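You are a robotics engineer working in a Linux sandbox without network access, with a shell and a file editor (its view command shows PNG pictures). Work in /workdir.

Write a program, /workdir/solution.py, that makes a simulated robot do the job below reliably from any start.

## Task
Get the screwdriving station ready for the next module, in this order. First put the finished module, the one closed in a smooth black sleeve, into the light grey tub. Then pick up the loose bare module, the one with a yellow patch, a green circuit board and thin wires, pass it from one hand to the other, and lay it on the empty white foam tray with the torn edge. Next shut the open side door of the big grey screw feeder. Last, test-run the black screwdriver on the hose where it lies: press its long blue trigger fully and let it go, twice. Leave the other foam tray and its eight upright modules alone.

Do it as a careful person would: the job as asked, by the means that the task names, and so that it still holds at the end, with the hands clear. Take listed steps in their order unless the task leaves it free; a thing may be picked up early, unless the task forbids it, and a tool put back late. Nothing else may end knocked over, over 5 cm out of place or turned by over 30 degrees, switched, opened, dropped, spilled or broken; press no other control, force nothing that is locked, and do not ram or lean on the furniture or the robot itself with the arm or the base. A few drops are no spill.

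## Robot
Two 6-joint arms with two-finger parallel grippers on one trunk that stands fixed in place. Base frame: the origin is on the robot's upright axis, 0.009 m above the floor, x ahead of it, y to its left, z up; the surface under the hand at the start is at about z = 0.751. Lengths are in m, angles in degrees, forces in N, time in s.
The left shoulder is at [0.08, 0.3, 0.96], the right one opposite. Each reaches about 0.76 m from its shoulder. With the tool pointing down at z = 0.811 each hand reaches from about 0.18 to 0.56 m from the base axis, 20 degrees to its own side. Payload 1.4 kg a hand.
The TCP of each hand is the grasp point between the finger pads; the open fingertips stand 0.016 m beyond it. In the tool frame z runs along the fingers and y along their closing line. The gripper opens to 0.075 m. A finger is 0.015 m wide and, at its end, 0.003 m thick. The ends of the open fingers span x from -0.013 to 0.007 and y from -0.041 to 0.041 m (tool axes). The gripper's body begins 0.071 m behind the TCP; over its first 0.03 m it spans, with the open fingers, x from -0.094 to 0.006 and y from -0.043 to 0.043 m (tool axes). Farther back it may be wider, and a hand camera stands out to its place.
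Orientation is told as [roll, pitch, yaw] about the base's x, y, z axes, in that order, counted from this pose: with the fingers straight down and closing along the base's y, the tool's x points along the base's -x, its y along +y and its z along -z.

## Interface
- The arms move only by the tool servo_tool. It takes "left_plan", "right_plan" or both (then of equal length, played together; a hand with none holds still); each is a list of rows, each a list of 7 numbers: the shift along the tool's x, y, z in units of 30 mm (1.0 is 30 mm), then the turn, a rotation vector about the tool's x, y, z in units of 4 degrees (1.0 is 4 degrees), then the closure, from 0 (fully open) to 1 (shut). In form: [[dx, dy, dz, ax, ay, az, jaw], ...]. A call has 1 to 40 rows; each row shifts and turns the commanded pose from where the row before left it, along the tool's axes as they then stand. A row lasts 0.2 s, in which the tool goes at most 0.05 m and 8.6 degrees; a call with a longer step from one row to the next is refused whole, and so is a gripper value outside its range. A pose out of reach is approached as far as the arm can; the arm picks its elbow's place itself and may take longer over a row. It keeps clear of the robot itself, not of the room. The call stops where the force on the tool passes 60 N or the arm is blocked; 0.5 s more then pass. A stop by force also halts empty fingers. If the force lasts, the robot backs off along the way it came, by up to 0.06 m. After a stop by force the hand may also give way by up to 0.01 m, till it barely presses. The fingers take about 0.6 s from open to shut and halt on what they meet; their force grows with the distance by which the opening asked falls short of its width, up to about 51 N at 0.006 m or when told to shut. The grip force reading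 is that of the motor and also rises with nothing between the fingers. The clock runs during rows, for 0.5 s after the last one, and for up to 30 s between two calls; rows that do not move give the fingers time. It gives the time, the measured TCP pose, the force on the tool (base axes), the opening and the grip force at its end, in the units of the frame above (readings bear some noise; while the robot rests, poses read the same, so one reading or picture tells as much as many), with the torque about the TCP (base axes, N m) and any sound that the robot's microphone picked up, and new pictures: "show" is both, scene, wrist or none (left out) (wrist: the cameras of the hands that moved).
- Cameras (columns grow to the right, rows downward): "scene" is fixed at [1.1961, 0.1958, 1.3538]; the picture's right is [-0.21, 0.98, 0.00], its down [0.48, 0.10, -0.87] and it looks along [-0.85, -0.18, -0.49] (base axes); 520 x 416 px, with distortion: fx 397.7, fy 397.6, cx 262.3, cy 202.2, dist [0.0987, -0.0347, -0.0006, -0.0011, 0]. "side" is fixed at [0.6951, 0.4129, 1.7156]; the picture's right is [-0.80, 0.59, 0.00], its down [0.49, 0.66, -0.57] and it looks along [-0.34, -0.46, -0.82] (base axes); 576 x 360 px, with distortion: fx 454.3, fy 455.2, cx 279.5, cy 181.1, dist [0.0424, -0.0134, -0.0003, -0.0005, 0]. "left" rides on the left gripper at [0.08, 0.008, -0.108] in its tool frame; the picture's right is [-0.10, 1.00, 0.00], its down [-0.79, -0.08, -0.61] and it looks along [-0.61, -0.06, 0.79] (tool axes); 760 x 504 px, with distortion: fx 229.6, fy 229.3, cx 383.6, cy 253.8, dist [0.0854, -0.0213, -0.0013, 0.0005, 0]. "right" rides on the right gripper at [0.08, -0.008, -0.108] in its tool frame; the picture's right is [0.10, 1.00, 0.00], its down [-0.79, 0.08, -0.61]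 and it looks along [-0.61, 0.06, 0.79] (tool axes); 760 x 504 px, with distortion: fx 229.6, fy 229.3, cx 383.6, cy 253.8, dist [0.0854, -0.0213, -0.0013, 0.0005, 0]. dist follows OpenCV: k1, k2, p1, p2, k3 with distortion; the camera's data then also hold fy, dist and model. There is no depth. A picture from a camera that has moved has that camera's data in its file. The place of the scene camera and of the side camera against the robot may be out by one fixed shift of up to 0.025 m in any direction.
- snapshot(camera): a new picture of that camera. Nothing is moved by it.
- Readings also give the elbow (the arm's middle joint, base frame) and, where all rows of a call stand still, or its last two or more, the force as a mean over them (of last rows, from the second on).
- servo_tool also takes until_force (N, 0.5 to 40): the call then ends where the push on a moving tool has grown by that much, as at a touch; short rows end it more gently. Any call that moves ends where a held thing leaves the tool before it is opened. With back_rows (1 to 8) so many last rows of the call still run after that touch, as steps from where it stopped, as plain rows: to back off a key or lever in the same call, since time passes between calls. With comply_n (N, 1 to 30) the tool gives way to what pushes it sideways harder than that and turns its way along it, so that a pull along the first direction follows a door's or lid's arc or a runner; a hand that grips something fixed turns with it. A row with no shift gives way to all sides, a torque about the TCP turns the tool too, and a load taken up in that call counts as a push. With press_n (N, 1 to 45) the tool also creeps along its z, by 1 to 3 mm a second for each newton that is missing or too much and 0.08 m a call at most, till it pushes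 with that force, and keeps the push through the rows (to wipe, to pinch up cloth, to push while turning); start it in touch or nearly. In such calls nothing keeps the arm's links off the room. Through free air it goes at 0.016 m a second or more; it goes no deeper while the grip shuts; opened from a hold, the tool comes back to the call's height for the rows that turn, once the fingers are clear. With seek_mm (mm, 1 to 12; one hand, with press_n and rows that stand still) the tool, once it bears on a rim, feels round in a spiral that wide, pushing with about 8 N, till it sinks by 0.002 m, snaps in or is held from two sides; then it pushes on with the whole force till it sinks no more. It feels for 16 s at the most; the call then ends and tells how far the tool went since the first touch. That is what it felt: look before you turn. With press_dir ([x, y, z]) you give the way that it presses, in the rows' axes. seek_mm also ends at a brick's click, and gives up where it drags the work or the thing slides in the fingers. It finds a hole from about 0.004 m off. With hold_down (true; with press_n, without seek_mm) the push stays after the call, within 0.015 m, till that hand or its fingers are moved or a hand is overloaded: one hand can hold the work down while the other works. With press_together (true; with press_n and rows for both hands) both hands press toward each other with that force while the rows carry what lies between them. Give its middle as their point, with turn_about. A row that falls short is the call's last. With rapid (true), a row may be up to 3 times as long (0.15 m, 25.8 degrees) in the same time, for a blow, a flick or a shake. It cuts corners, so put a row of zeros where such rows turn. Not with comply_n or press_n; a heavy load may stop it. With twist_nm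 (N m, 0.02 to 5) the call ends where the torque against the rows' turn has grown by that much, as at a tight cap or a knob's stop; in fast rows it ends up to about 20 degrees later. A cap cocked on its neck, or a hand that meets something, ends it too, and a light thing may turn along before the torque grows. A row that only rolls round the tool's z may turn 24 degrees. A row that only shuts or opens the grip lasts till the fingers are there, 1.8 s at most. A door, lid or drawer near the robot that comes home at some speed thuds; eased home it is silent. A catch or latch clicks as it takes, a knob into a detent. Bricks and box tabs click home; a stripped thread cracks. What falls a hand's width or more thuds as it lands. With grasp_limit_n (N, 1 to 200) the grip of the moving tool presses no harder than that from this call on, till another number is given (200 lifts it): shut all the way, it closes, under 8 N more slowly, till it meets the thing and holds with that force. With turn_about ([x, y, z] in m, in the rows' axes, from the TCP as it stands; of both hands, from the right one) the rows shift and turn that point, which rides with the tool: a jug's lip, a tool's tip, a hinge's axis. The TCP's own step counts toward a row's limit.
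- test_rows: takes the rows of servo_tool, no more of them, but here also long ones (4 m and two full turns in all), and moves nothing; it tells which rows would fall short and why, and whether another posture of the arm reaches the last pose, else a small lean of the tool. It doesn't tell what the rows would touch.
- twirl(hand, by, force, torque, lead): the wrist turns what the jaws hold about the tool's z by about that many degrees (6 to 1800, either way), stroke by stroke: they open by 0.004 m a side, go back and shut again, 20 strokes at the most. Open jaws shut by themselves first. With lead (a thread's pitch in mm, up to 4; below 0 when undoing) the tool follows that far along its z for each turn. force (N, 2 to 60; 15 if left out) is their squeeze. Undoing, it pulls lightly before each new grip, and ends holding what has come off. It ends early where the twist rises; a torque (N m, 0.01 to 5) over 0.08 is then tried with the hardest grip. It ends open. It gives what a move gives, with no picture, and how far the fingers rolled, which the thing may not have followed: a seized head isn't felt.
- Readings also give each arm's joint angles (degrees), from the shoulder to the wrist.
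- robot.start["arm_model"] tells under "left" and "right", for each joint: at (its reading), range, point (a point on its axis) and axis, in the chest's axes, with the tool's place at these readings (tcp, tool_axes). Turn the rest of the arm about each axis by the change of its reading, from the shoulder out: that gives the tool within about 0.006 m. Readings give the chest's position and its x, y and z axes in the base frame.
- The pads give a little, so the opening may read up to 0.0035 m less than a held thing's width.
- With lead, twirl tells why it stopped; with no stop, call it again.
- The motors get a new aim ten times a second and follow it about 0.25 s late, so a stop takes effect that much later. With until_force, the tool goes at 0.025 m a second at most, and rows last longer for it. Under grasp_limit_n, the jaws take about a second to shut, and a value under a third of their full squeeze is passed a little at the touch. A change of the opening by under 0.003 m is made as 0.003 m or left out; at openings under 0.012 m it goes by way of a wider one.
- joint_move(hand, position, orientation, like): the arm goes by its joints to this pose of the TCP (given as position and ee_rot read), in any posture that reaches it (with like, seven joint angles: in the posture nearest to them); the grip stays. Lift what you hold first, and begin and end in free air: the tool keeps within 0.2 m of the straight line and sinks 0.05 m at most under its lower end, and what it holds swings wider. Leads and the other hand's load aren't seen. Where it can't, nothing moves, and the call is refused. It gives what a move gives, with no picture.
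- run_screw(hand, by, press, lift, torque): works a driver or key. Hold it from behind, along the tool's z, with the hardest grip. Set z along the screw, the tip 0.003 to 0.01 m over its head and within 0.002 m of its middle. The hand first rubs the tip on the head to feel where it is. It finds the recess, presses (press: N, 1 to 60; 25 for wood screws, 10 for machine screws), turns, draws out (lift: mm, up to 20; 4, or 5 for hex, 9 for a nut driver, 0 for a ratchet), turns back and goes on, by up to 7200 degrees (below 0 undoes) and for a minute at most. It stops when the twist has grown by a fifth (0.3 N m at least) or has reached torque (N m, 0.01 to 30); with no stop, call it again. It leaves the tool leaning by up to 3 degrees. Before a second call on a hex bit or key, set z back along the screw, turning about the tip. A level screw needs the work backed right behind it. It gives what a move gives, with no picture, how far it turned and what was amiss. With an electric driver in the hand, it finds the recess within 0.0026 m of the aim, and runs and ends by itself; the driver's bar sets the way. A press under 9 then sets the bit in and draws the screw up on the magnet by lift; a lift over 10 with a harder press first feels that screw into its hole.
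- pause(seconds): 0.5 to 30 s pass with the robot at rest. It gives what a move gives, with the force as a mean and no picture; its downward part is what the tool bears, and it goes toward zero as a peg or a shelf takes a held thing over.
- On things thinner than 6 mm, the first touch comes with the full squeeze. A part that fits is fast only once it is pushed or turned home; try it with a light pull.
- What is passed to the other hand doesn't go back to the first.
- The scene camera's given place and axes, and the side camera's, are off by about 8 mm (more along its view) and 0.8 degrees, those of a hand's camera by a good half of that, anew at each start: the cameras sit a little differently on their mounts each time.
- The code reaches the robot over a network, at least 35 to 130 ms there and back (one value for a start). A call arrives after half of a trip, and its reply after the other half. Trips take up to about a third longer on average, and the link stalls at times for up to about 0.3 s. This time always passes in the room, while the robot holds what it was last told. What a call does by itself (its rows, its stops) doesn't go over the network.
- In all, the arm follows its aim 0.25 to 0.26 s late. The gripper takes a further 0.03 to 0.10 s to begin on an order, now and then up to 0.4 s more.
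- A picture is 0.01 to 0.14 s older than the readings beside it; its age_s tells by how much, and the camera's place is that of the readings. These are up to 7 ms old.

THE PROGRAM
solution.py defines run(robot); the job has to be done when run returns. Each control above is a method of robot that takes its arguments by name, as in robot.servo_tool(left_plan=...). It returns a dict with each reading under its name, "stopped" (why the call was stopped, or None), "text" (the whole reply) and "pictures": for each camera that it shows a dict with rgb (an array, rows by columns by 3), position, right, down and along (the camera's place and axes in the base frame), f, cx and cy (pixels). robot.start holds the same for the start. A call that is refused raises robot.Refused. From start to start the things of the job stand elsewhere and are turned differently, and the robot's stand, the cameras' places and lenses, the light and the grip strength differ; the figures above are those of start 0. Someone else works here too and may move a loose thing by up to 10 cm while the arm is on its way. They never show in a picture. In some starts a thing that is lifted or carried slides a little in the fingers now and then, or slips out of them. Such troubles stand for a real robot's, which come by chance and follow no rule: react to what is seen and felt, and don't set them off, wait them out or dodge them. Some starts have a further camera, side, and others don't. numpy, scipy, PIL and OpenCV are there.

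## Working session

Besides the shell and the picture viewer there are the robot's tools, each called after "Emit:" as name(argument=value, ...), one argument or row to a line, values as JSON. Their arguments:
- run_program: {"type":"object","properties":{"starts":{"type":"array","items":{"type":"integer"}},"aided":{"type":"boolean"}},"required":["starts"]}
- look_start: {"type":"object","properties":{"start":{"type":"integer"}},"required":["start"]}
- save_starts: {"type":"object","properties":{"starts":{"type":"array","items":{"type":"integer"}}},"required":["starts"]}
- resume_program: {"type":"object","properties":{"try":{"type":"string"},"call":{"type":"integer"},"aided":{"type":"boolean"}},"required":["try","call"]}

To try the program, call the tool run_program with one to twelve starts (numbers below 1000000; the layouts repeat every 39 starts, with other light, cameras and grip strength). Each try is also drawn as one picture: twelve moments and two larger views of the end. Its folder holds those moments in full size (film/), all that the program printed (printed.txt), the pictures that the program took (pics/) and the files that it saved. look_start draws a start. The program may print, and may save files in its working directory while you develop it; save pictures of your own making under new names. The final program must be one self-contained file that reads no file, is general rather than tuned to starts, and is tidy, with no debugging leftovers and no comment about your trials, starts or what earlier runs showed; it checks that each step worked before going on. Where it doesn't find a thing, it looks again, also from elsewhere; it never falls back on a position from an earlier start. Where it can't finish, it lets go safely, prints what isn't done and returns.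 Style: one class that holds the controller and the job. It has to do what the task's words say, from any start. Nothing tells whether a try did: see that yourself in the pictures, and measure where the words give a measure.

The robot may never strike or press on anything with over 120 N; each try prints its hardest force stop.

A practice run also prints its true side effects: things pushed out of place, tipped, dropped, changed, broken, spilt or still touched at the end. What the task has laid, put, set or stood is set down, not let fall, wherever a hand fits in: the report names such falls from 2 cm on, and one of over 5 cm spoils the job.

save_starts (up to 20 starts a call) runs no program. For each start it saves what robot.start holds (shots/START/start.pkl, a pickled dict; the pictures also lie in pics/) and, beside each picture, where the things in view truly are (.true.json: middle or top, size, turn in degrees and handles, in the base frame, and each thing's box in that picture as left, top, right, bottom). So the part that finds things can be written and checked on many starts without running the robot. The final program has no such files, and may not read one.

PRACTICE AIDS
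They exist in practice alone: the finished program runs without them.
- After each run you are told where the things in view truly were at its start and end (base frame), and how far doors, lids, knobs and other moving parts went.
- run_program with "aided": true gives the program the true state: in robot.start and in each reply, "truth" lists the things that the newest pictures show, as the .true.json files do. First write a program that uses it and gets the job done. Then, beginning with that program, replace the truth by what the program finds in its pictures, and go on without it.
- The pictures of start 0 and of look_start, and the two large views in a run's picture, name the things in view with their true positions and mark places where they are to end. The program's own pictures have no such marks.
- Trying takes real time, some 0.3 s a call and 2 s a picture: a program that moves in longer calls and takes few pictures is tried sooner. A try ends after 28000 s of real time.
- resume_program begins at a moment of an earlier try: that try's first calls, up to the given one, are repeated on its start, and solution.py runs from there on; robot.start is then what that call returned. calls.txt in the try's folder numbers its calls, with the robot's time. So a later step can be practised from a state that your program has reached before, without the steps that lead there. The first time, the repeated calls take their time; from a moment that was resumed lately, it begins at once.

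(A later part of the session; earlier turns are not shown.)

Emit:
run_program(
  starts=[78,79,80,81,82,83,84,85,86,87,88,89],
  aided=true,
)

```text
start 78: the program ran to its end; ended at 345 s after 138 calls; force stops 0; side effects: none; picture: runs/027_start78/film.png
truly, at the start (base frame, m): sleeved module middle [0.335, -0.041, 0.759], turned -65.0 degrees; pass tub middle [0.429, 0.191, 0.769], turned -103.0 degrees; electronics module middle [0.298, 0.088, 0.759], turned 80.0 degrees; torn foam tray middle [0.722, 0.014, 0.758], turned 85.0 degrees; separator door middle [0.6, -0.159, 0.965], turned to 40.0 degrees (shut 0.0, open 110.0); screwdriver trigger middle [0.41, -0.209, 0.793], turned to -0.0 degrees (shut 0.0, open 3.0); screwdriver direction switch middle [0.358, -0.241, 0.79], slid to -0.004 (shut -0.004, open 0.004); screwdriver hose bundle middle [0.455, -0.317, 0.758]; clear screw tube middle [0.472, -0.21, 0.813]; auto-feed screwdriver middle [0.455, -0.162, 0.772], turned -145.0 degrees; tape strip middle [0.535, 0.16, 0.751], turned -95.0 degrees; round sticker middle [0.586, 0.221, 0.751], turned -25.0 degrees; feeder power switch middle [0.543, -0.335, 1.065], turned to 24.0 degrees (shut -24.0, open 24.0); vibration dial middle [0.574, -0.267, 1.059], turned to 0.0 degrees (shut -110.0, open 110.0); counter reset button middle [0.612, -0.327, 1.052], slid to -0.0 (shut 0.0, open 0.002); screw feeder middle [0.676, -0.32, 0.901], turned -178.0 degrees
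truly, at the end (base frame, m): sleeved module middle [0.431, 0.188, 0.763], turned -9.0 degrees; pass tub middle [0.429, 0.191, 0.769], turned -103.0 degrees; electronics module middle [0.707, 0.022, 0.773], turned 1.0 degrees; torn foam tray middle [0.722, 0.014, 0.758], turned 85.0 degrees; separator door middle [0.588, -0.2, 0.965], turned to 0.0 degrees (shut 0.0, open 110.0); screwdriver trigger middle [0.41, -0.209, 0.793], turned to -0.0 degrees (shut 0.0, open 3.0); screwdriver direction switch middle [0.358, -0.241, 0.79], slid to -0.004 (shut -0.004, open 0.004); screwdriver hose bundle middle [0.455, -0.317, 0.758]; feeder power switch middle [0.543, -0.335, 1.065], turned to 24.0 degrees (shut -24.0, open 24.0); clear screw tube middle [0.472, -0.21, 0.814]; auto-feed screwdriver middle [0.455, -0.162, 0.772], turned -145.0 degrees; vibration dial middle [0.574, -0.267, 1.059], turned to -0.0 degrees (shut -110.0, open 110.0); counter reset button middle [0.612, -0.327, 1.052], slid to -0.0 (shut 0.0, open 0.002)
truly, parts that move: separator door turns from 0 (shut) to 110 (open) degrees: 40 at the start, 0 to 40 on the way, 0 at the end; screwdriver trigger turns from 0 (shut) to 3 (open) degrees: -0 at the start, -0 to 3.4 on the way, -0 at the end; screwdriver direction switch slides from -4 (shut) to 4 (open) mm: -4 at the start, -4 to -4 on the way, -4 at the end; feeder power switch turns from -24 (shut) to 24 (open) degrees: 24 at the start, 24 to 24 on the way, 24 at the end; vibration dial turns from -110 (shut) to 110 (open) degrees: 0 at the start, 0 to 0 on the way, -0 at the end; counter reset button slides from 0 (shut) to 2 (open) mm: -0 at the start, -0 to -0 on the way, -0 at the end; manual feed button slides from 0 (shut) to 2 (open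) mm: -0 at the start, -0 to -0 on the way, -0 at the end; change bit button slides from 0 (shut) to 2 (open) mm: -0 at the start, -0 to -0 on the way, -0 at the end
The job is done.

start 79: the simulator could not run this start; take another

start 80: the program ran to its end; ended at 348 s after 146 calls; force stops 0; side effects: none; picture: runs/027_start80/film.png
truly, at the start (base frame, m): sleeved module middle [0.483, -0.072, 0.777], turned -20.0 degrees; pass tub middle [0.293, 0.131, 0.786], turned 162.0 degrees; electronics module middle [0.343, -0.021, 0.777], turned 115.0 degrees; torn foam tray middle [0.539, 0.148, 0.776], turned 20.0 degrees; separator door middle [0.754, 0.037, 0.983], turned to 45.6 degrees (shut 0.0, open 110.0); screwdriver trigger middle [0.655, -0.139, 0.811], turned to -0.0 degrees (shut 0.0, open 3.0); round sticker middle [0.477, 0.29, 0.769], turned 20.0 degrees; tape strip middle [0.483, 0.211, 0.769], turned -50.0 degrees; screwdriver direction switch middle [0.641, -0.198, 0.808], slid to -0.004 (shut -0.004, open 0.004); auto-feed screwdriver middle [0.654, -0.073, 0.79], turned -100.0 degrees; clear screw tube middle [0.699, -0.096, 0.831]; screwdriver hose bundle middle [0.767, -0.184, 0.776]; reject tub middle [0.339, 0.684, 0.786], turned -46.0 degrees
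truly, at the end (base frame, m): sleeved module middle [0.291, 0.135, 0.781], turned 81.0 degrees; pass tub middle [0.293, 0.131, 0.786], turned 162.0 degrees; electronics module middle [0.532, 0.161, 0.792], turned 52.0 degrees; torn foam tray middle [0.539, 0.148, 0.776], turned 20.0 degrees; separator door middle [0.775, -0.007, 0.983], turned to -0.0 degrees (shut 0.0, open 110.0); screwdriver trigger middle [0.655, -0.139, 0.811], turned to -0.0 degrees (shut 0.0, open 3.0); module holder middle [0.096, 0.634, 0.784], turned -47.0 degrees; reject tub middle [0.339, 0.684, 0.786], turned -46.0 degrees; test button middle [0.179, 0.806, 0.83], slid to -0.0 (shut 0.0, open 0.002); round sticker middle [0.477, 0.29, 0.769], turned 20.0 degrees; module tester middle [0.188, 0.842, 0.811], turned -50.0 degrees; tape strip middle [0.483, 0.211, 0.769], turned -50.0 degrees; belt speed dial middle [0.409, 0.873, 0.943], turned to 0.0 degrees (shut -100.0, open 100.0)
truly, parts that move: separator door turns from 0 (shut) to 110 (open) degrees: 45.6 at the start, -0 to 45.6 on the way, -0 at the end; screwdriver trigger turns from 0 (shut) to 3 (open) degrees: -0 at the start, -0 to 2.8 on the way, -0 at the end; screwdriver direction switch slides from -4 (shut) to 4 (open) mm: -4 at the start, -4 to -4 on the way, -4 at the end; tester power switch turns from -24 (shut) to 24 (open) degrees: -24 at the start, -24 to -24 on the way, -24 at the end; test button slides from 0 (shut) to 2 (open) mm: -0 at the start, -0 to -0 on the way, -0 at the end; bench lamp switch turns from -24 (shut) to 24 (open) degrees: 24 at the start, 24 to 24 on the way, 24 at the end; tester spring pins slides from 0 (shut) to 5 (open) mm: -0 at the start, -0 to -0 on the way, -0 at the end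; belt speed dial turns from -100 (shut) to 100 (open) degrees: 0 at the start, 0 to 0 on the way, 0 at the end
The job is done.

start 81: the program ran to its end; ended at 374 s after 150 calls; force stops 0; side effects: none; picture: runs/027_start81/film.png
truly, at the start (base frame, m): sleeved module middle [0.356, -0.103, 0.775], turned -61.0 degrees; pass tub middle [0.373, 0.246, 0.784], turned 95.0 degrees; electronics module middle [0.447, 0.105, 0.775], turned 139.0 degrees; torn foam tray middle [0.685, 0.033, 0.774], turned 93.0 degrees; separator door middle [0.628, -0.204, 0.981], turned to 40.0 degrees (shut 0.0, open 110.0); screwdriver trigger middle [0.441, -0.266, 0.809], turned to -0.0 degrees (shut 0.0, open 3.0); screwdriver direction switch middle [0.391, -0.301, 0.806], slid to -0.004 (shut -0.004, open 0.004); auto-feed screwdriver middle [0.483, -0.216, 0.788], turned -141.0 degrees; clear screw tube middle [0.502, -0.263, 0.829]; screwdriver hose bundle middle [0.514, -0.384, 0.774]; round sticker middle [0.591, 0.173, 0.767], turned -21.0 degrees; tape strip middle [0.543, 0.11, 0.767], turned -92.0 degrees; feeder power switch middle [0.581, -0.384, 1.081], turned to 24.0 degrees (shut -24.0, open 24.0); vibration dial middle [0.608, -0.313, 1.075], turned to 0.0 degrees (shut -110.0, open 110.0); screw feeder middle [0.713, -0.361, 0.917], turned -175.0 degrees; counter reset button middle [0.649, -0.372, 1.068], slid to -0.0 (shut 0.0, open 0.002)
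truly, at the end (base frame, m): sleeved module middle [0.376, 0.246, 0.779], turned 1.0 degrees; pass tub middle [0.373, 0.246, 0.784], turned 95.0 degrees; electronics module middle [0.689, 0.035, 0.788], turned -22.0 degrees; torn foam tray middle [0.685, 0.033, 0.774], turned 93.0 degrees; separator door middle [0.618, -0.246, 0.981], turned to -0.0 degrees (shut 0.0, open 110.0); screwdriver trigger middle [0.441, -0.266, 0.809], turned to -0.0 degrees (shut 0.0, open 3.0); screwdriver direction switch middle [0.391, -0.301, 0.806], slid to -0.004 (shut -0.004, open 0.004); screwdriver hose bundle middle [0.514, -0.384, 0.774]; clear screw tube middle [0.502, -0.263, 0.83]; feeder power switch middle [0.581, -0.384, 1.081], turned to 24.0 degrees (shut -24.0, open 24.0); auto-feed screwdriver middle [0.483, -0.216, 0.788], turned -141.0 degrees; module holder middle [0.532, 0.684, 0.783], turned -88.0 degrees; vibration dial middle [0.608, -0.313, 1.075], turned to -0.0 degrees (shut -110.0, open 110.0)
truly, parts that move: separator door turns from 0 (shut) to 110 (open) degrees: 40 at the start, -0 to 40 on the way, -0 at the end; screwdriver trigger turns from 0 (shut) to 3 (open) degrees: -0 at the start, -0 to 3.4 on the way, -0 at the end; screwdriver direction switch slides from -4 (shut) to 4 (open) mm: -4 at the start, -4 to -4 on the way, -4 at the end; feeder power switch turns from -24 (shut) to 24 (open) degrees: 24 at the start, 24 to 24 on the way, 24 at the end; vibration dial turns from -110 (shut) to 110 (open) degrees: 0 at the start, 0 to 0 on the way, -0 at the end; counter reset button slides from 0 (shut) to 2 (open) mm: -0 at the start, -0 to -0 on the way, -0 at the end; manual feed button slides from 0 (shut) to 2 (open) mm: -0 at the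 start, -0 to -0 on the way, -0 at the end; change bit button slides from 0 (shut) to 2 (open) mm: -0 at the start, -0 to -0 on the way, -0 at the end
The job is done.

start 82: the program ran to its end; ended at 382 s after 162 calls; force stops 0; side effects: none; picture: runs/027_start82/film.png
truly, at the start (base frame, m): sleeved module middle [0.425, -0.183, 0.776], turned -61.0 degrees; pass tub middle [0.625, 0.095, 0.786], turned -157.0 degrees; electronics module middle [0.459, -0.074, 0.776], turned 150.0 degrees; torn foam tray middle [0.704, -0.127, 0.775], turned -95.0 degrees; separator door middle [0.702, -0.278, 0.982], turned to 48.1 degrees (shut 0.0, open 110.0); screwdriver trigger middle [0.51, -0.347, 0.81], turned to -0.0 degrees (shut 0.0, open 3.0); screwdriver direction switch middle [0.46, -0.382, 0.807], slid to -0.004 (shut -0.004, open 0.004); auto-feed screwdriver middle [0.552, -0.296, 0.789], turned -141.0 degrees; clear screw tube middle [0.571, -0.343, 0.83]; screwdriver hose bundle middle [0.573, -0.453, 0.775]; vibration dial middle [0.677, -0.394, 1.076], turned to 0.0 degrees (shut -110.0, open 110.0); feeder power switch middle [0.65, -0.464, 1.082], turned to 24.0 degrees (shut -24.0, open 24.0); tape strip middle [0.613, 0.03, 0.768], turned -92.0 degrees; module holder middle [0.602, 0.603, 0.783], turned -88.0 degrees; screw feeder middle [0.782, -0.442, 0.918], turned -175.0 degrees; counter reset button middle [0.718, -0.452, 1.069], slid to -0.0 (shut 0.0, open 0.002)
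truly, at the end (base frame, m): sleeved module middle [0.626, 0.093, 0.781], turned -71.0 degrees; pass tub middle [0.628, 0.095, 0.786], turned -158.0 degrees; electronics module middle [0.714, -0.115, 0.79], turned 13.0 degrees; torn foam tray middle [0.704, -0.127, 0.775], turned -95.0 degrees; separator door middle [0.687, -0.327, 0.982], turned to -0.0 degrees (shut 0.0, open 110.0); screwdriver trigger middle [0.51, -0.347, 0.81], turned to -0.0 degrees (shut 0.0, open 3.0); screwdriver direction switch middle [0.46, -0.381, 0.807], slid to -0.004 (shut -0.004, open 0.004); auto-feed screwdriver middle [0.552, -0.296, 0.789], turned -141.0 degrees; clear screw tube middle [0.571, -0.343, 0.831]; screwdriver hose bundle middle [0.573, -0.453, 0.775]; feeder power switch middle [0.65, -0.464, 1.082], turned to 24.0 degrees (shut -24.0, open 24.0)
truly, parts that move: separator door turns from 0 (shut) to 110 (open) degrees: 48.1 at the start, -0 to 48.1 on the way, -0 at the end; screwdriver trigger turns from 0 (shut) to 3 (open) degrees: -0 at the start, -0 to 3.4 on the way, -0 at the end; screwdriver direction switch slides from -4 (shut) to 4 (open) mm: -4 at the start, -4 to -4 on the way, -4 at the end; vibration dial turns from -110 (shut) to 110 (open) degrees: 0 at the start, 0 to 0 on the way, -0 at the end; feeder power switch turns from -24 (shut) to 24 (open) degrees: 24 at the start, 24 to 24 on the way, 24 at the end; counter reset button slides from 0 (shut) to 2 (open) mm: -0 at the start, -0 to -0 on the way, -0 at the end; manual feed button slides from 0 (shut) to 2 (open) mm: -0 at the start, -0 to -0 on the way, -0 at the end; change bit button slides from 0 (shut) to 2 (open) mm: -0 at the start, -0 to -0 on the way, -0 at the end
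The job is done.

start 83: the program ran to its end; ended at 477 s after 196 calls; force stops 0; side effects: none; picture: runs/027_start83/film.png
truly, at the start (base frame, m): sleeved module middle [0.394, -0.175, 0.77], turned -60.0 degrees; pass tub middle [0.559, 0.185, 0.779], turned 3.0 degrees; electronics module middle [0.333, 0.064, 0.771], turned 2.0 degrees; torn foam tray middle [0.656, -0.048, 0.769], turned -10.0 degrees; separator door middle [0.668, -0.272, 0.976], turned to 40.0 degrees (shut 0.0, open 110.0); screwdriver trigger middle [0.483, -0.338, 0.805], turned to -0.0 degrees (shut 0.0, open 3.0); screwdriver direction switch middle [0.434, -0.374, 0.802], slid to -0.004 (shut -0.004, open 0.004); auto-feed screwdriver middle [0.524, -0.287, 0.784], turned -140.0 degrees; clear screw tube middle [0.544, -0.333, 0.825]; screwdriver hose bundle middle [0.556, -0.449, 0.769]; round sticker middle [0.624, 0.105, 0.762], turned -20.0 degrees; vibration dial middle [0.651, -0.382, 1.07], turned to 0.0 degrees (shut -110.0, open 110.0); feeder power switch middle [0.625, -0.452, 1.077], turned to 24.0 degrees (shut -24.0, open 24.0); tape strip middle [0.577, 0.041, 0.762], turned -91.0 degrees; screw feeder middle [0.757, -0.427, 0.912], turned -173.0 degrees; module holder middle [0.554, 0.613, 0.778], turned -87.0 degrees
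truly, at the end (base frame, m): sleeved module middle [0.561, 0.181, 0.774], turned -80.0 degrees; pass tub middle [0.559, 0.185, 0.779], turned 3.0 degrees; electronics module middle [0.668, -0.042, 0.785], turned -35.0 degrees; torn foam tray middle [0.656, -0.048, 0.769], turned -10.0 degrees; separator door middle [0.659, -0.314, 0.976], turned to 0.0 degrees (shut 0.0, open 110.0); screwdriver trigger middle [0.483, -0.338, 0.805], turned to -0.0 degrees (shut 0.0, open 3.0); screwdriver direction switch middle [0.434, -0.374, 0.802], slid to -0.004 (shut -0.004, open 0.004); clear screw tube middle [0.544, -0.333, 0.825]; auto-feed screwdriver middle [0.524, -0.287, 0.784], turned -140.0 degrees; screwdriver hose bundle middle [0.556, -0.449, 0.769]; module holder middle [0.554, 0.613, 0.778], turned -87.0 degrees; feeder power switch middle [0.625, -0.452, 1.077], turned to 24.0 degrees (shut -24.0, open 24.0)
truly, parts that move: separator door turns from 0 (shut) to 110 (open) degrees: 40 at the start, 0 to 40 on the way, 0 at the end; screwdriver trigger turns from 0 (shut) to 3 (open) degrees: -0 at the start, -0 to 3.4 on the way, -0 at the end; screwdriver direction switch slides from -4 (shut) to 4 (open) mm: -4 at the start, -4 to -4 on the way, -4 at the end; vibration dial turns from -110 (shut) to 110 (open) degrees: 0 at the start, 0 to 0 on the way, -0 at the end; feeder power switch turns from -24 (shut) to 24 (open) degrees: 24 at the start, 24 to 24 on the way, 24 at the end; manual feed button slides from 0 (shut) to 2 (open) mm: -0 at the start, -0 to -0 on the way, -0 at the end; change bit button slides from 0 (shut) to 2 (open) mm: -0 at the start, -0 to -0 on the way, -0 at the end; hopper lid turns from 0 (shut) to 108 (open) degrees: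 -0 at the start, -0 to -0 on the way, -0 at the end
The job is done.

start 84: the program ran to its end; ended at 357 s after 151 calls; force stops 0; side effects: none; picture: runs/027_start84/film.png
truly, at the start (base frame, m): sleeved module middle [0.437, -0.017, 0.767], turned -61.0 degrees; pass tub middle [0.479, 0.243, 0.777], turned 100.0 degrees; electronics module middle [0.32, 0.088, 0.768], turned -147.0 degrees; torn foam tray middle [0.675, 0.124, 0.766], turned -58.0 degrees; separator door middle [0.705, -0.126, 0.973], turned to 33.0 degrees (shut 0.0, open 110.0); screwdriver trigger middle [0.522, -0.181, 0.801], turned to -0.0 degrees (shut 0.0, open 3.0); screwdriver direction switch middle [0.472, -0.216, 0.799], slid to -0.004 (shut -0.004, open 0.004); clear screw tube middle [0.583, -0.178, 0.822]; screwdriver hose bundle middle [0.597, -0.294, 0.766]; auto-feed screwdriver middle [0.564, -0.131, 0.781], turned -141.0 degrees; tape strip middle [0.624, 0.196, 0.759], turned -92.0 degrees; round sticker middle [0.672, 0.259, 0.759], turned -21.0 degrees; feeder power switch middle [0.661, -0.298, 1.074], turned to 24.0 degrees (shut -24.0, open 24.0); vibration dial middle [0.689, -0.228, 1.067], turned to 0.0 degrees (shut -110.0, open 110.0); counter reset button middle [0.73, -0.287, 1.06], slid to -0.0 (shut 0.0, open 0.002); screw feeder middle [0.793, -0.276, 0.909], turned -175.0 degrees
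truly, at the end (base frame, m): sleeved module middle [0.481, 0.242, 0.772], turned 21.0 degrees; pass tub middle [0.479, 0.243, 0.777], turned 100.0 degrees; electronics module middle [0.373, 0.047, 0.768], turned -126.0 degrees; torn foam tray middle [0.675, 0.124, 0.766], turned -58.0 degrees; separator door middle [0.705, -0.126, 0.973], turned to 33.0 degrees (shut 0.0, open 110.0); screwdriver trigger middle [0.522, -0.181, 0.801], turned to -0.0 degrees (shut 0.0, open 3.0); screwdriver direction switch middle [0.472, -0.216, 0.799], slid to -0.004 (shut -0.004, open 0.004)
truly, parts that move: separator door turns from 0 (shut) to 110 (open) degrees: 33 at the start, 33 to 33 on the way, 33 at the end; screwdriver trigger turns from 0 (shut) to 3 (open) degrees: -0 at the start, -0 to -0 on the way, -0 at the end; screwdriver direction switch slides from -4 (shut) to 4 (open) mm: -4 at the start, -4 to -4 on the way, -4 at the end; feeder power switch turns from -24 (shut) to 24 (open) degrees: 24 at the start, 24 to 24 on the way, 24 at the end; vibration dial turns from -110 (shut) to 110 (open) degrees: 0 at the start, 0 to 0 on the way, 0 at the end; counter reset button slides from 0 (shut) to 2 (open) mm: -0 at the start, -0 to -0 on the way, -0 at the end; manual feed button slides from 0 (shut) to 2 (open) mm: -0 at the start, -0 to -0 on the way, -0 at the end; change bit button slides from 0 (shut) to 2 (open) mm: -0 at the start, -0 to -0 on the way, -0 at the end
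Not done: pass the bare module over and lay it on the tray; shut the feeder's door; test-run the screwdriver twice

start 85: the program ran to its end; ended at 321 s after 132 calls; force stops 0; side effects: none; picture: runs/027_start85/film.png
truly, at the start (base frame, m): sleeved module middle [0.337, -0.123, 0.771], turned -62.0 degrees; pass tub middle [0.445, 0.222, 0.78], turned 165.0 degrees; electronics module middle [0.226, 0.012, 0.772], turned 104.0 degrees; torn foam tray middle [0.621, 0.05, 0.77], turned -159.0 degrees; separator door middle [0.61, -0.224, 0.977], turned to 43.3 degrees (shut 0.0, open 110.0); screwdriver trigger middle [0.421, -0.288, 0.805], turned to -0.0 degrees (shut 0.0, open 3.0); screwdriver direction switch middle [0.371, -0.322, 0.803], slid to -0.004 (shut -0.004, open 0.004); auto-feed screwdriver middle [0.463, -0.238, 0.785], turned -142.0 degrees; clear screw tube middle [0.482, -0.285, 0.826]; screwdriver hose bundle middle [0.492, -0.398, 0.77]; round sticker middle [0.574, 0.151, 0.763], turned -22.0 degrees; tape strip middle [0.526, 0.088, 0.763], turned -92.0 degrees; feeder power switch middle [0.56, -0.406, 1.078], turned to 24.0 degrees (shut -24.0, open 24.0); vibration dial middle [0.588, -0.336, 1.071], turned to 0.0 degrees (shut -110.0, open 110.0); screw feeder middle [0.692, -0.384, 0.913], turned -175.0 degrees; counter reset button middle [0.628, -0.395, 1.064], slid to -0.0 (shut 0.0, open 0.002)
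truly, at the end (base frame, m): sleeved module middle [0.446, 0.227, 0.775], turned 70.0 degrees; pass tub middle [0.445, 0.222, 0.78], turned 165.0 degrees; electronics module middle [0.624, 0.052, 0.786], turned 35.0 degrees; torn foam tray middle [0.621, 0.05, 0.77], turned -159.0 degrees; separator door middle [0.598, -0.269, 0.977], turned to -0.0 degrees (shut 0.0, open 110.0); screwdriver trigger middle [0.421, -0.288, 0.805], turned to -0.0 degrees (shut 0.0, open 3.0); screwdriver direction switch middle [0.371, -0.322, 0.803], slid to -0.004 (shut -0.004, open 0.004); screwdriver hose bundle middle [0.492, -0.398, 0.77]; clear screw tube middle [0.482, -0.285, 0.826]; feeder power switch middle [0.56, -0.406, 1.078], turned to 24.0 degrees (shut -24.0, open 24.0); auto-feed screwdriver middle [0.463, -0.238, 0.785], turned -142.0 degrees; vibration dial middle [0.588, -0.336, 1.071], turned to -0.0 degrees (shut -110.0, open 110.0); module holder middle [0.519, 0.662, 0.777], turned -89.0 degrees; counter reset button middle [0.628, -0.395, 1.064], slid to -0.0 (shut 0.0, open 0.002)
truly, parts that move: separator door turns from 0 (shut) to 110 (open) degrees: 43.3 at the start, -0 to 43.3 on the way, -0 at the end; screwdriver trigger turns from 0 (shut) to 3 (open) degrees: -0 at the start, -0 to 3.4 on the way, -0 at the end; screwdriver direction switch slides from -4 (shut) to 4 (open) mm: -4 at the start, -4 to -4 on the way, -4 at the end; feeder power switch turns from -24 (shut) to 24 (open) degrees: 24 at the start, 24 to 24 on the way, 24 at the end; vibration dial turns from -110 (shut) to 110 (open) degrees: 0 at the start, 0 to 0 on the way, -0 at the end; counter reset button slides from 0 (shut) to 2 (open) mm: -0 at the start, -0 to -0 on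 the way, -0 at the end; manual feed button slides from 0 (shut) to 2 (open) mm: -0 at the start, -0 to -0 on the way, -0 at the end; change bit button slides from 0 (shut) to 2 (open) mm: -0 at the start, -0 to -0 on the way, -0 at the end
The job is done.

start 86: the program did not end by itself; ended at 160 s after 82 calls; force stops 0; side effects: module is still touched; picture: runs/027_start86/film.png
truly, at the start (base frame, m): sleeved module middle [0.347, -0.113, 0.775], turned -58.0 degrees; pass tub middle [0.381, 0.233, 0.783], turned 33.0 degrees; electronics module middle [0.448, 0.013, 0.775], turned -167.0 degrees; torn foam tray middle [0.684, 0.06, 0.773], turned 73.0 degrees; separator door middle [0.627, -0.195, 0.98], turned to 43.7 degrees (shut 0.0, open 110.0); screwdriver trigger middle [0.443, -0.272, 0.809], turned to -0.0 degrees (shut 0.0, open 3.0); screwdriver direction switch middle [0.395, -0.31, 0.806], slid to -0.004 (shut -0.004, open 0.004); auto-feed screwdriver middle [0.482, -0.219, 0.788], turned -138.0 degrees; clear screw tube middle [0.504, -0.265, 0.829]; round sticker middle [0.565, 0.176, 0.767], turned -18.0 degrees; tape strip middle [0.521, 0.11, 0.767], turned -88.0 degrees; screwdriver hose bundle middle [0.53, -0.381, 0.774]; feeder power switch middle [0.59, -0.381, 1.081], turned to 24.0 degrees (shut -24.0, open 24.0); vibration dial middle [0.613, -0.309, 1.075], turned to 0.0 degrees (shut -110.0, open 110.0); screw feeder middle [0.72, -0.35, 0.916], turned -171.0 degrees; counter reset button middle [0.657, -0.365, 1.068], slid to -0.0 (shut 0.0, open 0.002)
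truly, at the end (base frame, m): sleeved module middle [0.381, 0.229, 0.779], turned -59.0 degrees; pass tub middle [0.381, 0.233, 0.783], turned 33.0 degrees; electronics module middle [0.412, -0.011, 0.816], turned -110.0 degrees; torn foam tray middle [0.684, 0.06, 0.773], turned 73.0 degrees; separator door middle [0.627, -0.195, 0.98], turned to 43.7 degrees (shut 0.0, open 110.0); screwdriver trigger middle [0.443, -0.272, 0.809], turned to -0.0 degrees (shut 0.0, open 3.0); tape strip middle [0.521, 0.11, 0.767], turned -88.0 degrees; round sticker middle [0.565, 0.176, 0.767], turned -18.0 degrees; auto-feed screwdriver middle [0.482, -0.219, 0.788], turned -138.0 degrees; clear screw tube middle [0.504, -0.265, 0.829]; screwdriver direction switch middle [0.395, -0.31, 0.806], slid to -0.004 (shut -0.004, open 0.004); screwdriver hose bundle middle [0.53, -0.381, 0.774]; change bit button middle [0.734, -0.22, 0.798], slid to -0.0 (shut 0.0, open 0.002); manual feed button middle [0.736, -0.22, 0.824], slid to -0.0 (shut 0.0, open 0.002); vibration dial middle [0.613, -0.309, 1.075], turned to 0.0 degrees (shut -110.0, open 110.0)
truly, parts that move: separator door turns from 0 (shut) to 110 (open) degrees: 43.7 at the start, 43.7 to 43.7 on the way, 43.7 at the end; screwdriver trigger turns from 0 (shut) to 3 (open) degrees: -0 at the start, -0 to -0 on the way, -0 at the end; screwdriver direction switch slides from -4 (shut) to 4 (open) mm: -4 at the start, -4 to -4 on the way, -4 at the end; feeder power switch turns from -24 (shut) to 24 (open) degrees: 24 at the start, 24 to 24 on the way, 24 at the end; vibration dial turns from -110 (shut) to 110 (open) degrees: 0 at the start, 0 to 0 on the way, 0 at the end; counter reset button slides from 0 (shut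) to 2 (open) mm: -0 at the start, -0 to -0 on the way, -0 at the end; manual feed button slides from 0 (shut) to 2 (open) mm: -0 at the start, -0 to -0 on the way, -0 at the end; change bit button slides from 0 (shut) to 2 (open) mm: -0 at the start, -0 to -0 on the way, -0 at the end

start 87: the program ran to its end; ended at 386 s after 158 calls; force stops 0; side effects: none; picture: runs/027_start87/film.png
truly, at the start (base frame, m): sleeved module middle [0.353, -0.14, 0.774], turned -60.0 degrees; pass tub middle [0.498, 0.175, 0.784], turned 14.0 degrees; electronics module middle [0.257, 0.082, 0.775], turned 125.0 degrees; torn foam tray middle [0.669, 0.0, 0.773], turned 36.0 degrees; separator door middle [0.628, -0.237, 0.98], turned to 40.0 degrees (shut 0.0, open 110.0); screwdriver trigger middle [0.442, -0.303, 0.808], turned to -0.0 degrees (shut 0.0, open 3.0); screwdriver direction switch middle [0.392, -0.339, 0.806], slid to -0.004 (shut -0.004, open 0.004); auto-feed screwdriver middle [0.483, -0.252, 0.788], turned -140.0 degrees; clear screw tube middle [0.503, -0.298, 0.829]; round sticker middle [0.584, 0.14, 0.766], turned -20.0 degrees; screwdriver hose bundle middle [0.544, -0.422, 0.773]; tape strip middle [0.537, 0.076, 0.766], turned -91.0 degrees; feeder power switch middle [0.584, -0.418, 1.081], turned to 24.0 degrees (shut -24.0, open 24.0); vibration dial middle [0.61, -0.347, 1.074], turned to 0.0 degrees (shut -110.0, open 110.0); module holder middle [0.516, 0.648, 0.78], turned -87.0 degrees; screw feeder middle [0.715, -0.393, 0.916], turned -174.0 degrees
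truly, at the end (base frame, m): sleeved module middle [0.499, 0.17, 0.778], turned -70.0 degrees; pass tub middle [0.498, 0.175, 0.784], turned 14.0 degrees; electronics module middle [0.668, 0.009, 0.789], turned -11.0 degrees; torn foam tray middle [0.67, 0.0, 0.773], turned 36.0 degrees; separator door middle [0.618, -0.28, 0.98], turned to -0.0 degrees (shut 0.0, open 110.0); screwdriver trigger middle [0.442, -0.303, 0.808], turned to -0.0 degrees (shut 0.0, open 3.0); screwdriver direction switch middle [0.393, -0.339, 0.806], slid to -0.004 (shut -0.004, open 0.004); clear screw tube middle [0.503, -0.298, 0.829]; auto-feed screwdriver middle [0.483, -0.252, 0.788], turned -140.0 degrees; feeder power switch middle [0.584, -0.418, 1.081], turned to 24.0 degrees (shut -24.0, open 24.0); screwdriver hose bundle middle [0.544, -0.422, 0.773]; module holder middle [0.516, 0.648, 0.78], turned -87.0 degrees; vibration dial middle [0.61, -0.347, 1.074], turned to 0.0 degrees (shut -110.0, open 110.0); counter reset button middle [0.652, -0.405, 1.067], slid to -0.0 (shut 0.0, open 0.002)
truly, parts that move: separator door turns from 0 (shut) to 110 (open) degrees: 40 at the start, -0 to 40 on the way, -0 at the end; screwdriver trigger turns from 0 (shut) to 3 (open) degrees: -0 at the start, -0 to 3.4 on the way, -0 at the end; screwdriver direction switch slides from -4 (shut) to 4 (open) mm: -4 at the start, -4 to -4 on the way, -4 at the end; feeder power switch turns from -24 (shut) to 24 (open) degrees: 24 at the start, 24 to 24 on the way, 24 at the end; vibration dial turns from -110 (shut) to 110 (open) degrees: 0 at the start, 0 to 0 on the way, 0 at the end; counter reset button slides from 0 (shut) to 2 (open) mm: -0 at the start, -0 to -0 on the way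, -0 at the end; manual feed button slides from 0 (shut) to 2 (open) mm: -0 at the start, -0 to -0 on the way, -0 at the end; change bit button slides from 0 (shut) to 2 (open) mm: -0 at the start, -0 to -0 on the way, -0 at the end
The job is done.

start 88: the program did not end by itself; ended at 280 s after 127 calls; force stops 0; side effects: none; picture: runs/027_start88/film.png
truly, at the start (base frame, m): sleeved module middle [0.53, -0.074, 0.762], turned -14.0 degrees; pass tub middle [0.438, 0.268, 0.772], turned -52.0 degrees; electronics module middle [0.463, -0.024, 0.763], turned 64.0 degrees; torn foam tray middle [0.733, 0.276, 0.761], turned 63.0 degrees; separator door middle [0.79, 0.056, 0.968], turned to 40.0 degrees (shut 0.0, open 110.0); screwdriver trigger middle [0.708, -0.123, 0.796], turned to -0.0 degrees (shut 0.0, open 3.0); tape strip middle [0.501, 0.208, 0.754], turned -45.0 degrees; screwdriver direction switch middle [0.7, -0.184, 0.794], slid to -0.004 (shut -0.004, open 0.004); auto-feed screwdriver middle [0.7, -0.058, 0.776], turned -94.0 degrees; reject tub middle [0.31, 0.664, 0.772], turned -40.0 degrees; clear screw tube middle [0.747, -0.076, 0.817]
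truly, at the end (base frame, m): sleeved module middle [0.441, 0.271, 0.766], turned 40.0 degrees; pass tub middle [0.438, 0.268, 0.772], turned -52.0 degrees; electronics module middle [0.735, 0.283, 0.777], turned -4.0 degrees; torn foam tray middle [0.733, 0.276, 0.761], turned 63.0 degrees; separator door middle [0.79, 0.056, 0.968], turned to 40.0 degrees (shut 0.0, open 110.0); screwdriver trigger middle [0.708, -0.123, 0.796], turned to -0.0 degrees (shut 0.0, open 3.0); vibration dial middle [0.857, -0.033, 1.062], turned to 0.0 degrees (shut -110.0, open 110.0); clear screw tube middle [0.747, -0.076, 0.817]; auto-feed screwdriver middle [0.7, -0.058, 0.776], turned -94.0 degrees; feeder power switch middle [0.889, -0.1, 1.069], turned to 24.0 degrees (shut -24.0, open 24.0); counter reset button middle [0.927, -0.042, 1.056], slid to -0.0 (shut 0.0, open 0.002); screwdriver direction switch middle [0.7, -0.184, 0.794], slid to -0.004 (shut -0.004, open 0.004); tape strip middle [0.501, 0.208, 0.754], turned -45.0 degrees; manual feed button middle [0.885, 0.117, 0.812], slid to -0.0 (shut 0.0, open 0.002); screw feeder middle [0.963, 0.012, 0.904], turned -127.0 degrees; change bit button middle [0.883, 0.116, 0.786], slid to -0.0 (shut 0.0, open 0.002)
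truly, parts that move: separator door turns from 0 (shut) to 110 (open) degrees: 40 at the start, 40 to 40 on the way, 40 at the end; screwdriver trigger turns from 0 (shut) to 3 (open) degrees: -0 at the start, -0 to -0 on the way, -0 at the end; screwdriver direction switch slides from -4 (shut) to 4 (open) mm: -4 at the start, -4 to -4 on the way, -4 at the end; tester power switch turns from -24 (shut) to 24 (open) degrees: -24 at the start, -24 to -24 on the way, -24 at the end; test button slides from 0 (shut) to 2 (open) mm: -0 at the start, -0 to -0 on the way, -0 at the end; belt speed dial turns from -100 (shut) to 100 (open) degrees: 0 at the start, 0 to 0 on the way, 0 at the end; tester lid turns from 0 (shut) to 105 (open) degrees: 105 at the start, 105 to 105 on the way, 105 at the end; belt stop button slides from 0 (shut) to 2 (open) mm: -0 at the start, -0 to -0 on the way, -0 at the end

start 89: the simulator could not run this start; take another
```

```bash
cd /workdir/runs; for s in 79 84 86 88 89; do echo == $s; ls -la 027_start$s 2>/dev/null | head -12; tail -5 027_start$s/printed.txt; tail -3 027_start$s/calls.txt; tail -4 027_start$s/say.txt | cut -c1-200; done; free -m
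```

```text
== 79
total 116
drwxr-xr-x   4 agent agent  4096 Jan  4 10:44 .
drwxr-xr-x 102 agent agent  4096 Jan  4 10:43 ..
drwxr-xr-x   2 agent agent  4096 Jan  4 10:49 .link
drwxr-xr-x   2 agent agent  4096 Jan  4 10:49 pics
-rw-r--r--   1 agent agent     0 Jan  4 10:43 printed.txt
-rw-r--r--   1 agent agent  1113 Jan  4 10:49 say.txt
-rw-r--r--   1 agent agent 95766 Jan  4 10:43 solution.py
   confirm bare module 0.81 1.7 1.0
   grip left 0.0348 0.034
[61 v20 t126] lay_down left
[65 v20 t136] locate bare module
== 84
total 27740
drwxr-xr-x   4 agent agent     4096 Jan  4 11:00 .
drwxr-xr-x 102 agent agent     4096 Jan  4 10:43 ..
-rw-r--r--   1 agent agent     3223 Jan  1  1970 calls.txt
drwxr-xr-x   2 agent agent     4096 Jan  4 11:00 film
-rw-r--r--   1 agent agent  1312578 Jan  1  1970 film.png
-rw-r--r--   1 agent agent 22147577 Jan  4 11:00 log.pkl
drwxr-xr-x   2 agent agent     4096 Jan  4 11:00 pics
-rw-r--r--   1 agent agent      115 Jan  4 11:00 printed.txt
-rw-r--r--   1 agent agent     5150 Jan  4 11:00 say.txt
-rw-r--r--   1 agent agent    95766 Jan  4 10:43 solution.py
-rw-r--r--   1 agent agent  4806358 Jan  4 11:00 state.pkl
Not done: pass the bare module over and lay it on the tray; shut the feeder's door; test-run the screwdriver twice
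149 352.1 s servo_tool
150 352.3 s snapshot
151 357.2 s servo_tool
   confirm bare module 0.42 7.1 0.33
  !! the bare module is not where it was None
[150 v42 t352] finish
cpu 109.91904059400001
== 86
total 1332
drwxr-xr-x   4 agent agent    4096 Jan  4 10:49 .
drwxr-xr-x 102 agent agent    4096 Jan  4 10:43 ..
-rw-r--r--   1 agent agent    1678 Jan  1  1970 calls.txt
drwxr-xr-x   2 agent agent    4096 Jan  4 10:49 film
-rw-r--r--   1 agent agent 1239831 Jan  1  1970 film.png
drwxr-xr-x   2 agent agent    4096 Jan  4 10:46 pics
-rw-r--r--   1 agent agent       0 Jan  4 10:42 printed.txt
-rw-r--r--   1 agent agent    1382 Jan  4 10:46 say.txt
-rw-r--r--   1 agent agent   95766 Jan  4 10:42 solution.py
80 153.9 s snapshot
81 159.6 s servo_tool
82 159.7 s snapshot
   holding 0.85 0.0019
[73 v26 t140] hand_over right
   holding 0.85 0.0019
   in hand 0.93 [ 0.0029  0.0012  0.0009  0.1439 -0.0193  0.0469]
== 88
total 1392
drwxr-xr-x   4 agent agent    4096 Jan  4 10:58 .
drwxr-xr-x 102 agent agent    4096 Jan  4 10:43 ..
-rw-r--r--   1 agent agent    2682 Jan  1  1970 calls.txt
drwxr-xr-x   2 agent agent    4096 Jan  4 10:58 film
-rw-r--r--   1 agent agent 1299090 Jan  1  1970 film.png
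drwxr-xr-x   2 agent agent    4096 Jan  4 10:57 pics
-rw-r--r--   1 agent agent       0 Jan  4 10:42 printed.txt
-rw-r--r--   1 agent agent    1965 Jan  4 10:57 say.txt
-rw-r--r--   1 agent agent   95766 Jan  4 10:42 solution.py
125 272.8 s snapshot
126 279.1 s servo_tool
127 279.5 s snapshot
   confirm tray 0.89 4.6 0.89
[121 v34 t265] locate bare module
   in holder bare module 0.7476913117484066
[125 v36 t272] shut_door
== 89
total 116
drwxr-xr-x   4 agent agent  4096 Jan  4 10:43 .
drwxr-xr-x 102 agent agent  4096 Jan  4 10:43 ..
drwxr-xr-x   2 agent agent  4096 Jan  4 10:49 .link
drwxr-xr-x   2 agent agent  4096 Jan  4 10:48 pics
-rw-r--r--   1 agent agent     0 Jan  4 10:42 printed.txt
-rw-r--r--   1 agent agent  1473 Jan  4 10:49 say.txt
-rw-r--r--   1 agent agent 95766 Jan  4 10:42 solution.py
   cand bare module [0.406 0.192] 1.61 0.51 0.99
[77 v24 t145] pick right
   confirm bare module 0.85 0.8 0.98
   grip right 0.0206 0.02
               total        used        free      shared  buff/cache   available
Mem:            3984         380        3225          13         606        3604
Swap:              0           0           0tail: cannot open '027_start79/calls.txt' for reading: No such file or directory
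tail: cannot open '027_start89/calls.txt' for reading: No such file or directory
```

```bash
cd /workdir/runs && cut -c1-170 027_start84/say.txt | head -90
```

```text
[34 v14 t41] locate screwdriver
   cand screwdriver [ 0.53  -0.172] 0.91 0.83 1.2
[34 v14 t41] locate feeder
   cand feeder [ 0.626 -0.262] 0.96 0.89 1.28
[34 v14 t41] locate tray
   cand tray [0.678 0.128] 0.95 0.95 1.33
   cand tray [0.68  0.128] 0.95 0.93 1.31
[39 v16 t64] locate tub
   cand tub [0.48  0.248] 0.97 0.95 1.28
[39 v16 t64] locate sleeved module
   cand sleeved module [ 0.436 -0.012] 1.23 0.74 1.11
[39 v16 t64] locate bare module
   cand bare module [0.342 0.1  ] 1.15 0.83 1.13
[39 v16 t64] locate sleeved module
   cand sleeved module [ 0.436 -0.012] 1.23 0.74 1.12
[39 v16 t64] pick left
   confirm sleeved module 0.83 0.6 0.77
   grip left 0.0337 0.031
[49 v17 t91] locate tub
   cand tub [0.48  0.248] 0.97 0.96 1.28
[49 v17 t91] lay_down left tub
   confirm tub 0.87 6.6 0.91
[55 v18 t104] locate sleeved module
   in holder sleeved module -0.00924027361934796
   in holder sleeved module 0.15414841768868834
[61 v21 t113] locate bare module
   cand bare module [0.342 0.1  ] 1.15 0.83 1.12
[61 v21 t113] pick right
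   confirm bare module 0.42 2.0 1.0
  !! the fingers didn't get around the bare module None
[72 v22 t143] locate bare module
   cand bare module [0.342 0.1  ] 1.14 0.74 1.1
[72 v22 t143] pick right
   confirm bare module 0.3 9.9 0.07
  !! the bare module is not where it was None
[75 v23 t148] locate bare module
   in holder bare module -1.0
   cand bare module [0.348 0.104] 1.56 0.89 1.47
   cand bare module [0.348 0.104] 1.56 0.64 1.02
   cand bare module [0.348 0.104] 1.56 0.65 1.13
   cand bare module [0.348 0.104] 1.56 0.68 0.97
   cand bare module [0.348 0.104] 1.56 0.56 0.99
   cand bare module [0.232 0.048] 1.36 0.8 0.94
   cand bare module [0.42 0.07] 1.3 0.52 0.9
[79 v25 t154] pick right
   confirm bare module -0.77 30.8 -1.0
  !! the bare module is not where it was None
[81 v26 t158] locate bare module
   in holder bare module -1.0
   cand bare module [0.31  0.054] 1.6 0.93 1.55
   cand bare module [0.31  0.054] 1.6 0.52 1.04
   cand bare module [0.31  0.054] 1.6 0.72 1.25
   cand bare module [0.31  0.054] 1.6 0.75 1.28
   cand bare module [0.31  0.054] 1.6 0.57 1.1
   in holder bare module -1.0
   cand bare module [0.31  0.054] 1.6 0.91 1.54
   cand bare module [0.31  0.054] 1.6 0.5 0.87
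   cand bare module [0.31  0.054] 1.6 0.68 1.21
   cand bare module [0.31  0.054] 1.6 0.72 1.25
   cand bare module [0.31  0.054] 1.6 0.52 1.01
[87 v29 t171] pick right
   confirm bare module 0.86 1.1 1.0
   grip right 0.0346 0.034
[96 v30 t190] lay_down right
[100 v30 t199] locate bare module
   in holder bare module -1.0
   cand bare module [0.374 0.05 ] 1.6 0.93 1.56
   cand bare module [0.374 0.05 ] 1.6 0.62 1.12
   cand bare module [0.374 0.05 ] 1.6 0.68 1.21
   cand bare module [0.374 0.05 ] 1.6 0.82 1.35
   cand bare module [0.374 0.05 ] 1.6 0.55 1.04
[105 v32 t217] pick right
   confirm bare module 0.43 1.5 1.0
  !! the fingers didn't get around the bare module None
[115 v33 t271] locate bare module
   in holder bare module -1.0
   cand bare module [0.374 0.05 ] 1.56 0.75 1.38
   cand bare module [0.374 0.05 ] 1.56 0.52 1.05
   cand bare module [0.374 0.05 ] 1.56 0.35 0.87
   cand bare module [0.374 0.05 ] 1.56 0.33 0.82
   cand bare module [ 0.236 -0.026] 1.26 0.91 1.12
   cand bare module [ 0.236 -0.026] 1.26 0.91 1.1
   cand bare module [ 0.236 -0.026] 1.26 0.91 1.15
   cand bare module [ 0.236 -0.026] 1.26 0.95 1.05
[115 v33 t271] pick right
   confirm bare module 0.34 9.5 0.02
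  !! the bare module is not where it was None
[117 v34 t275] locate bare module
   in holder bare module -1.0
   cand bare module [0.382 0.056] 1.52 0.82 1.37
```

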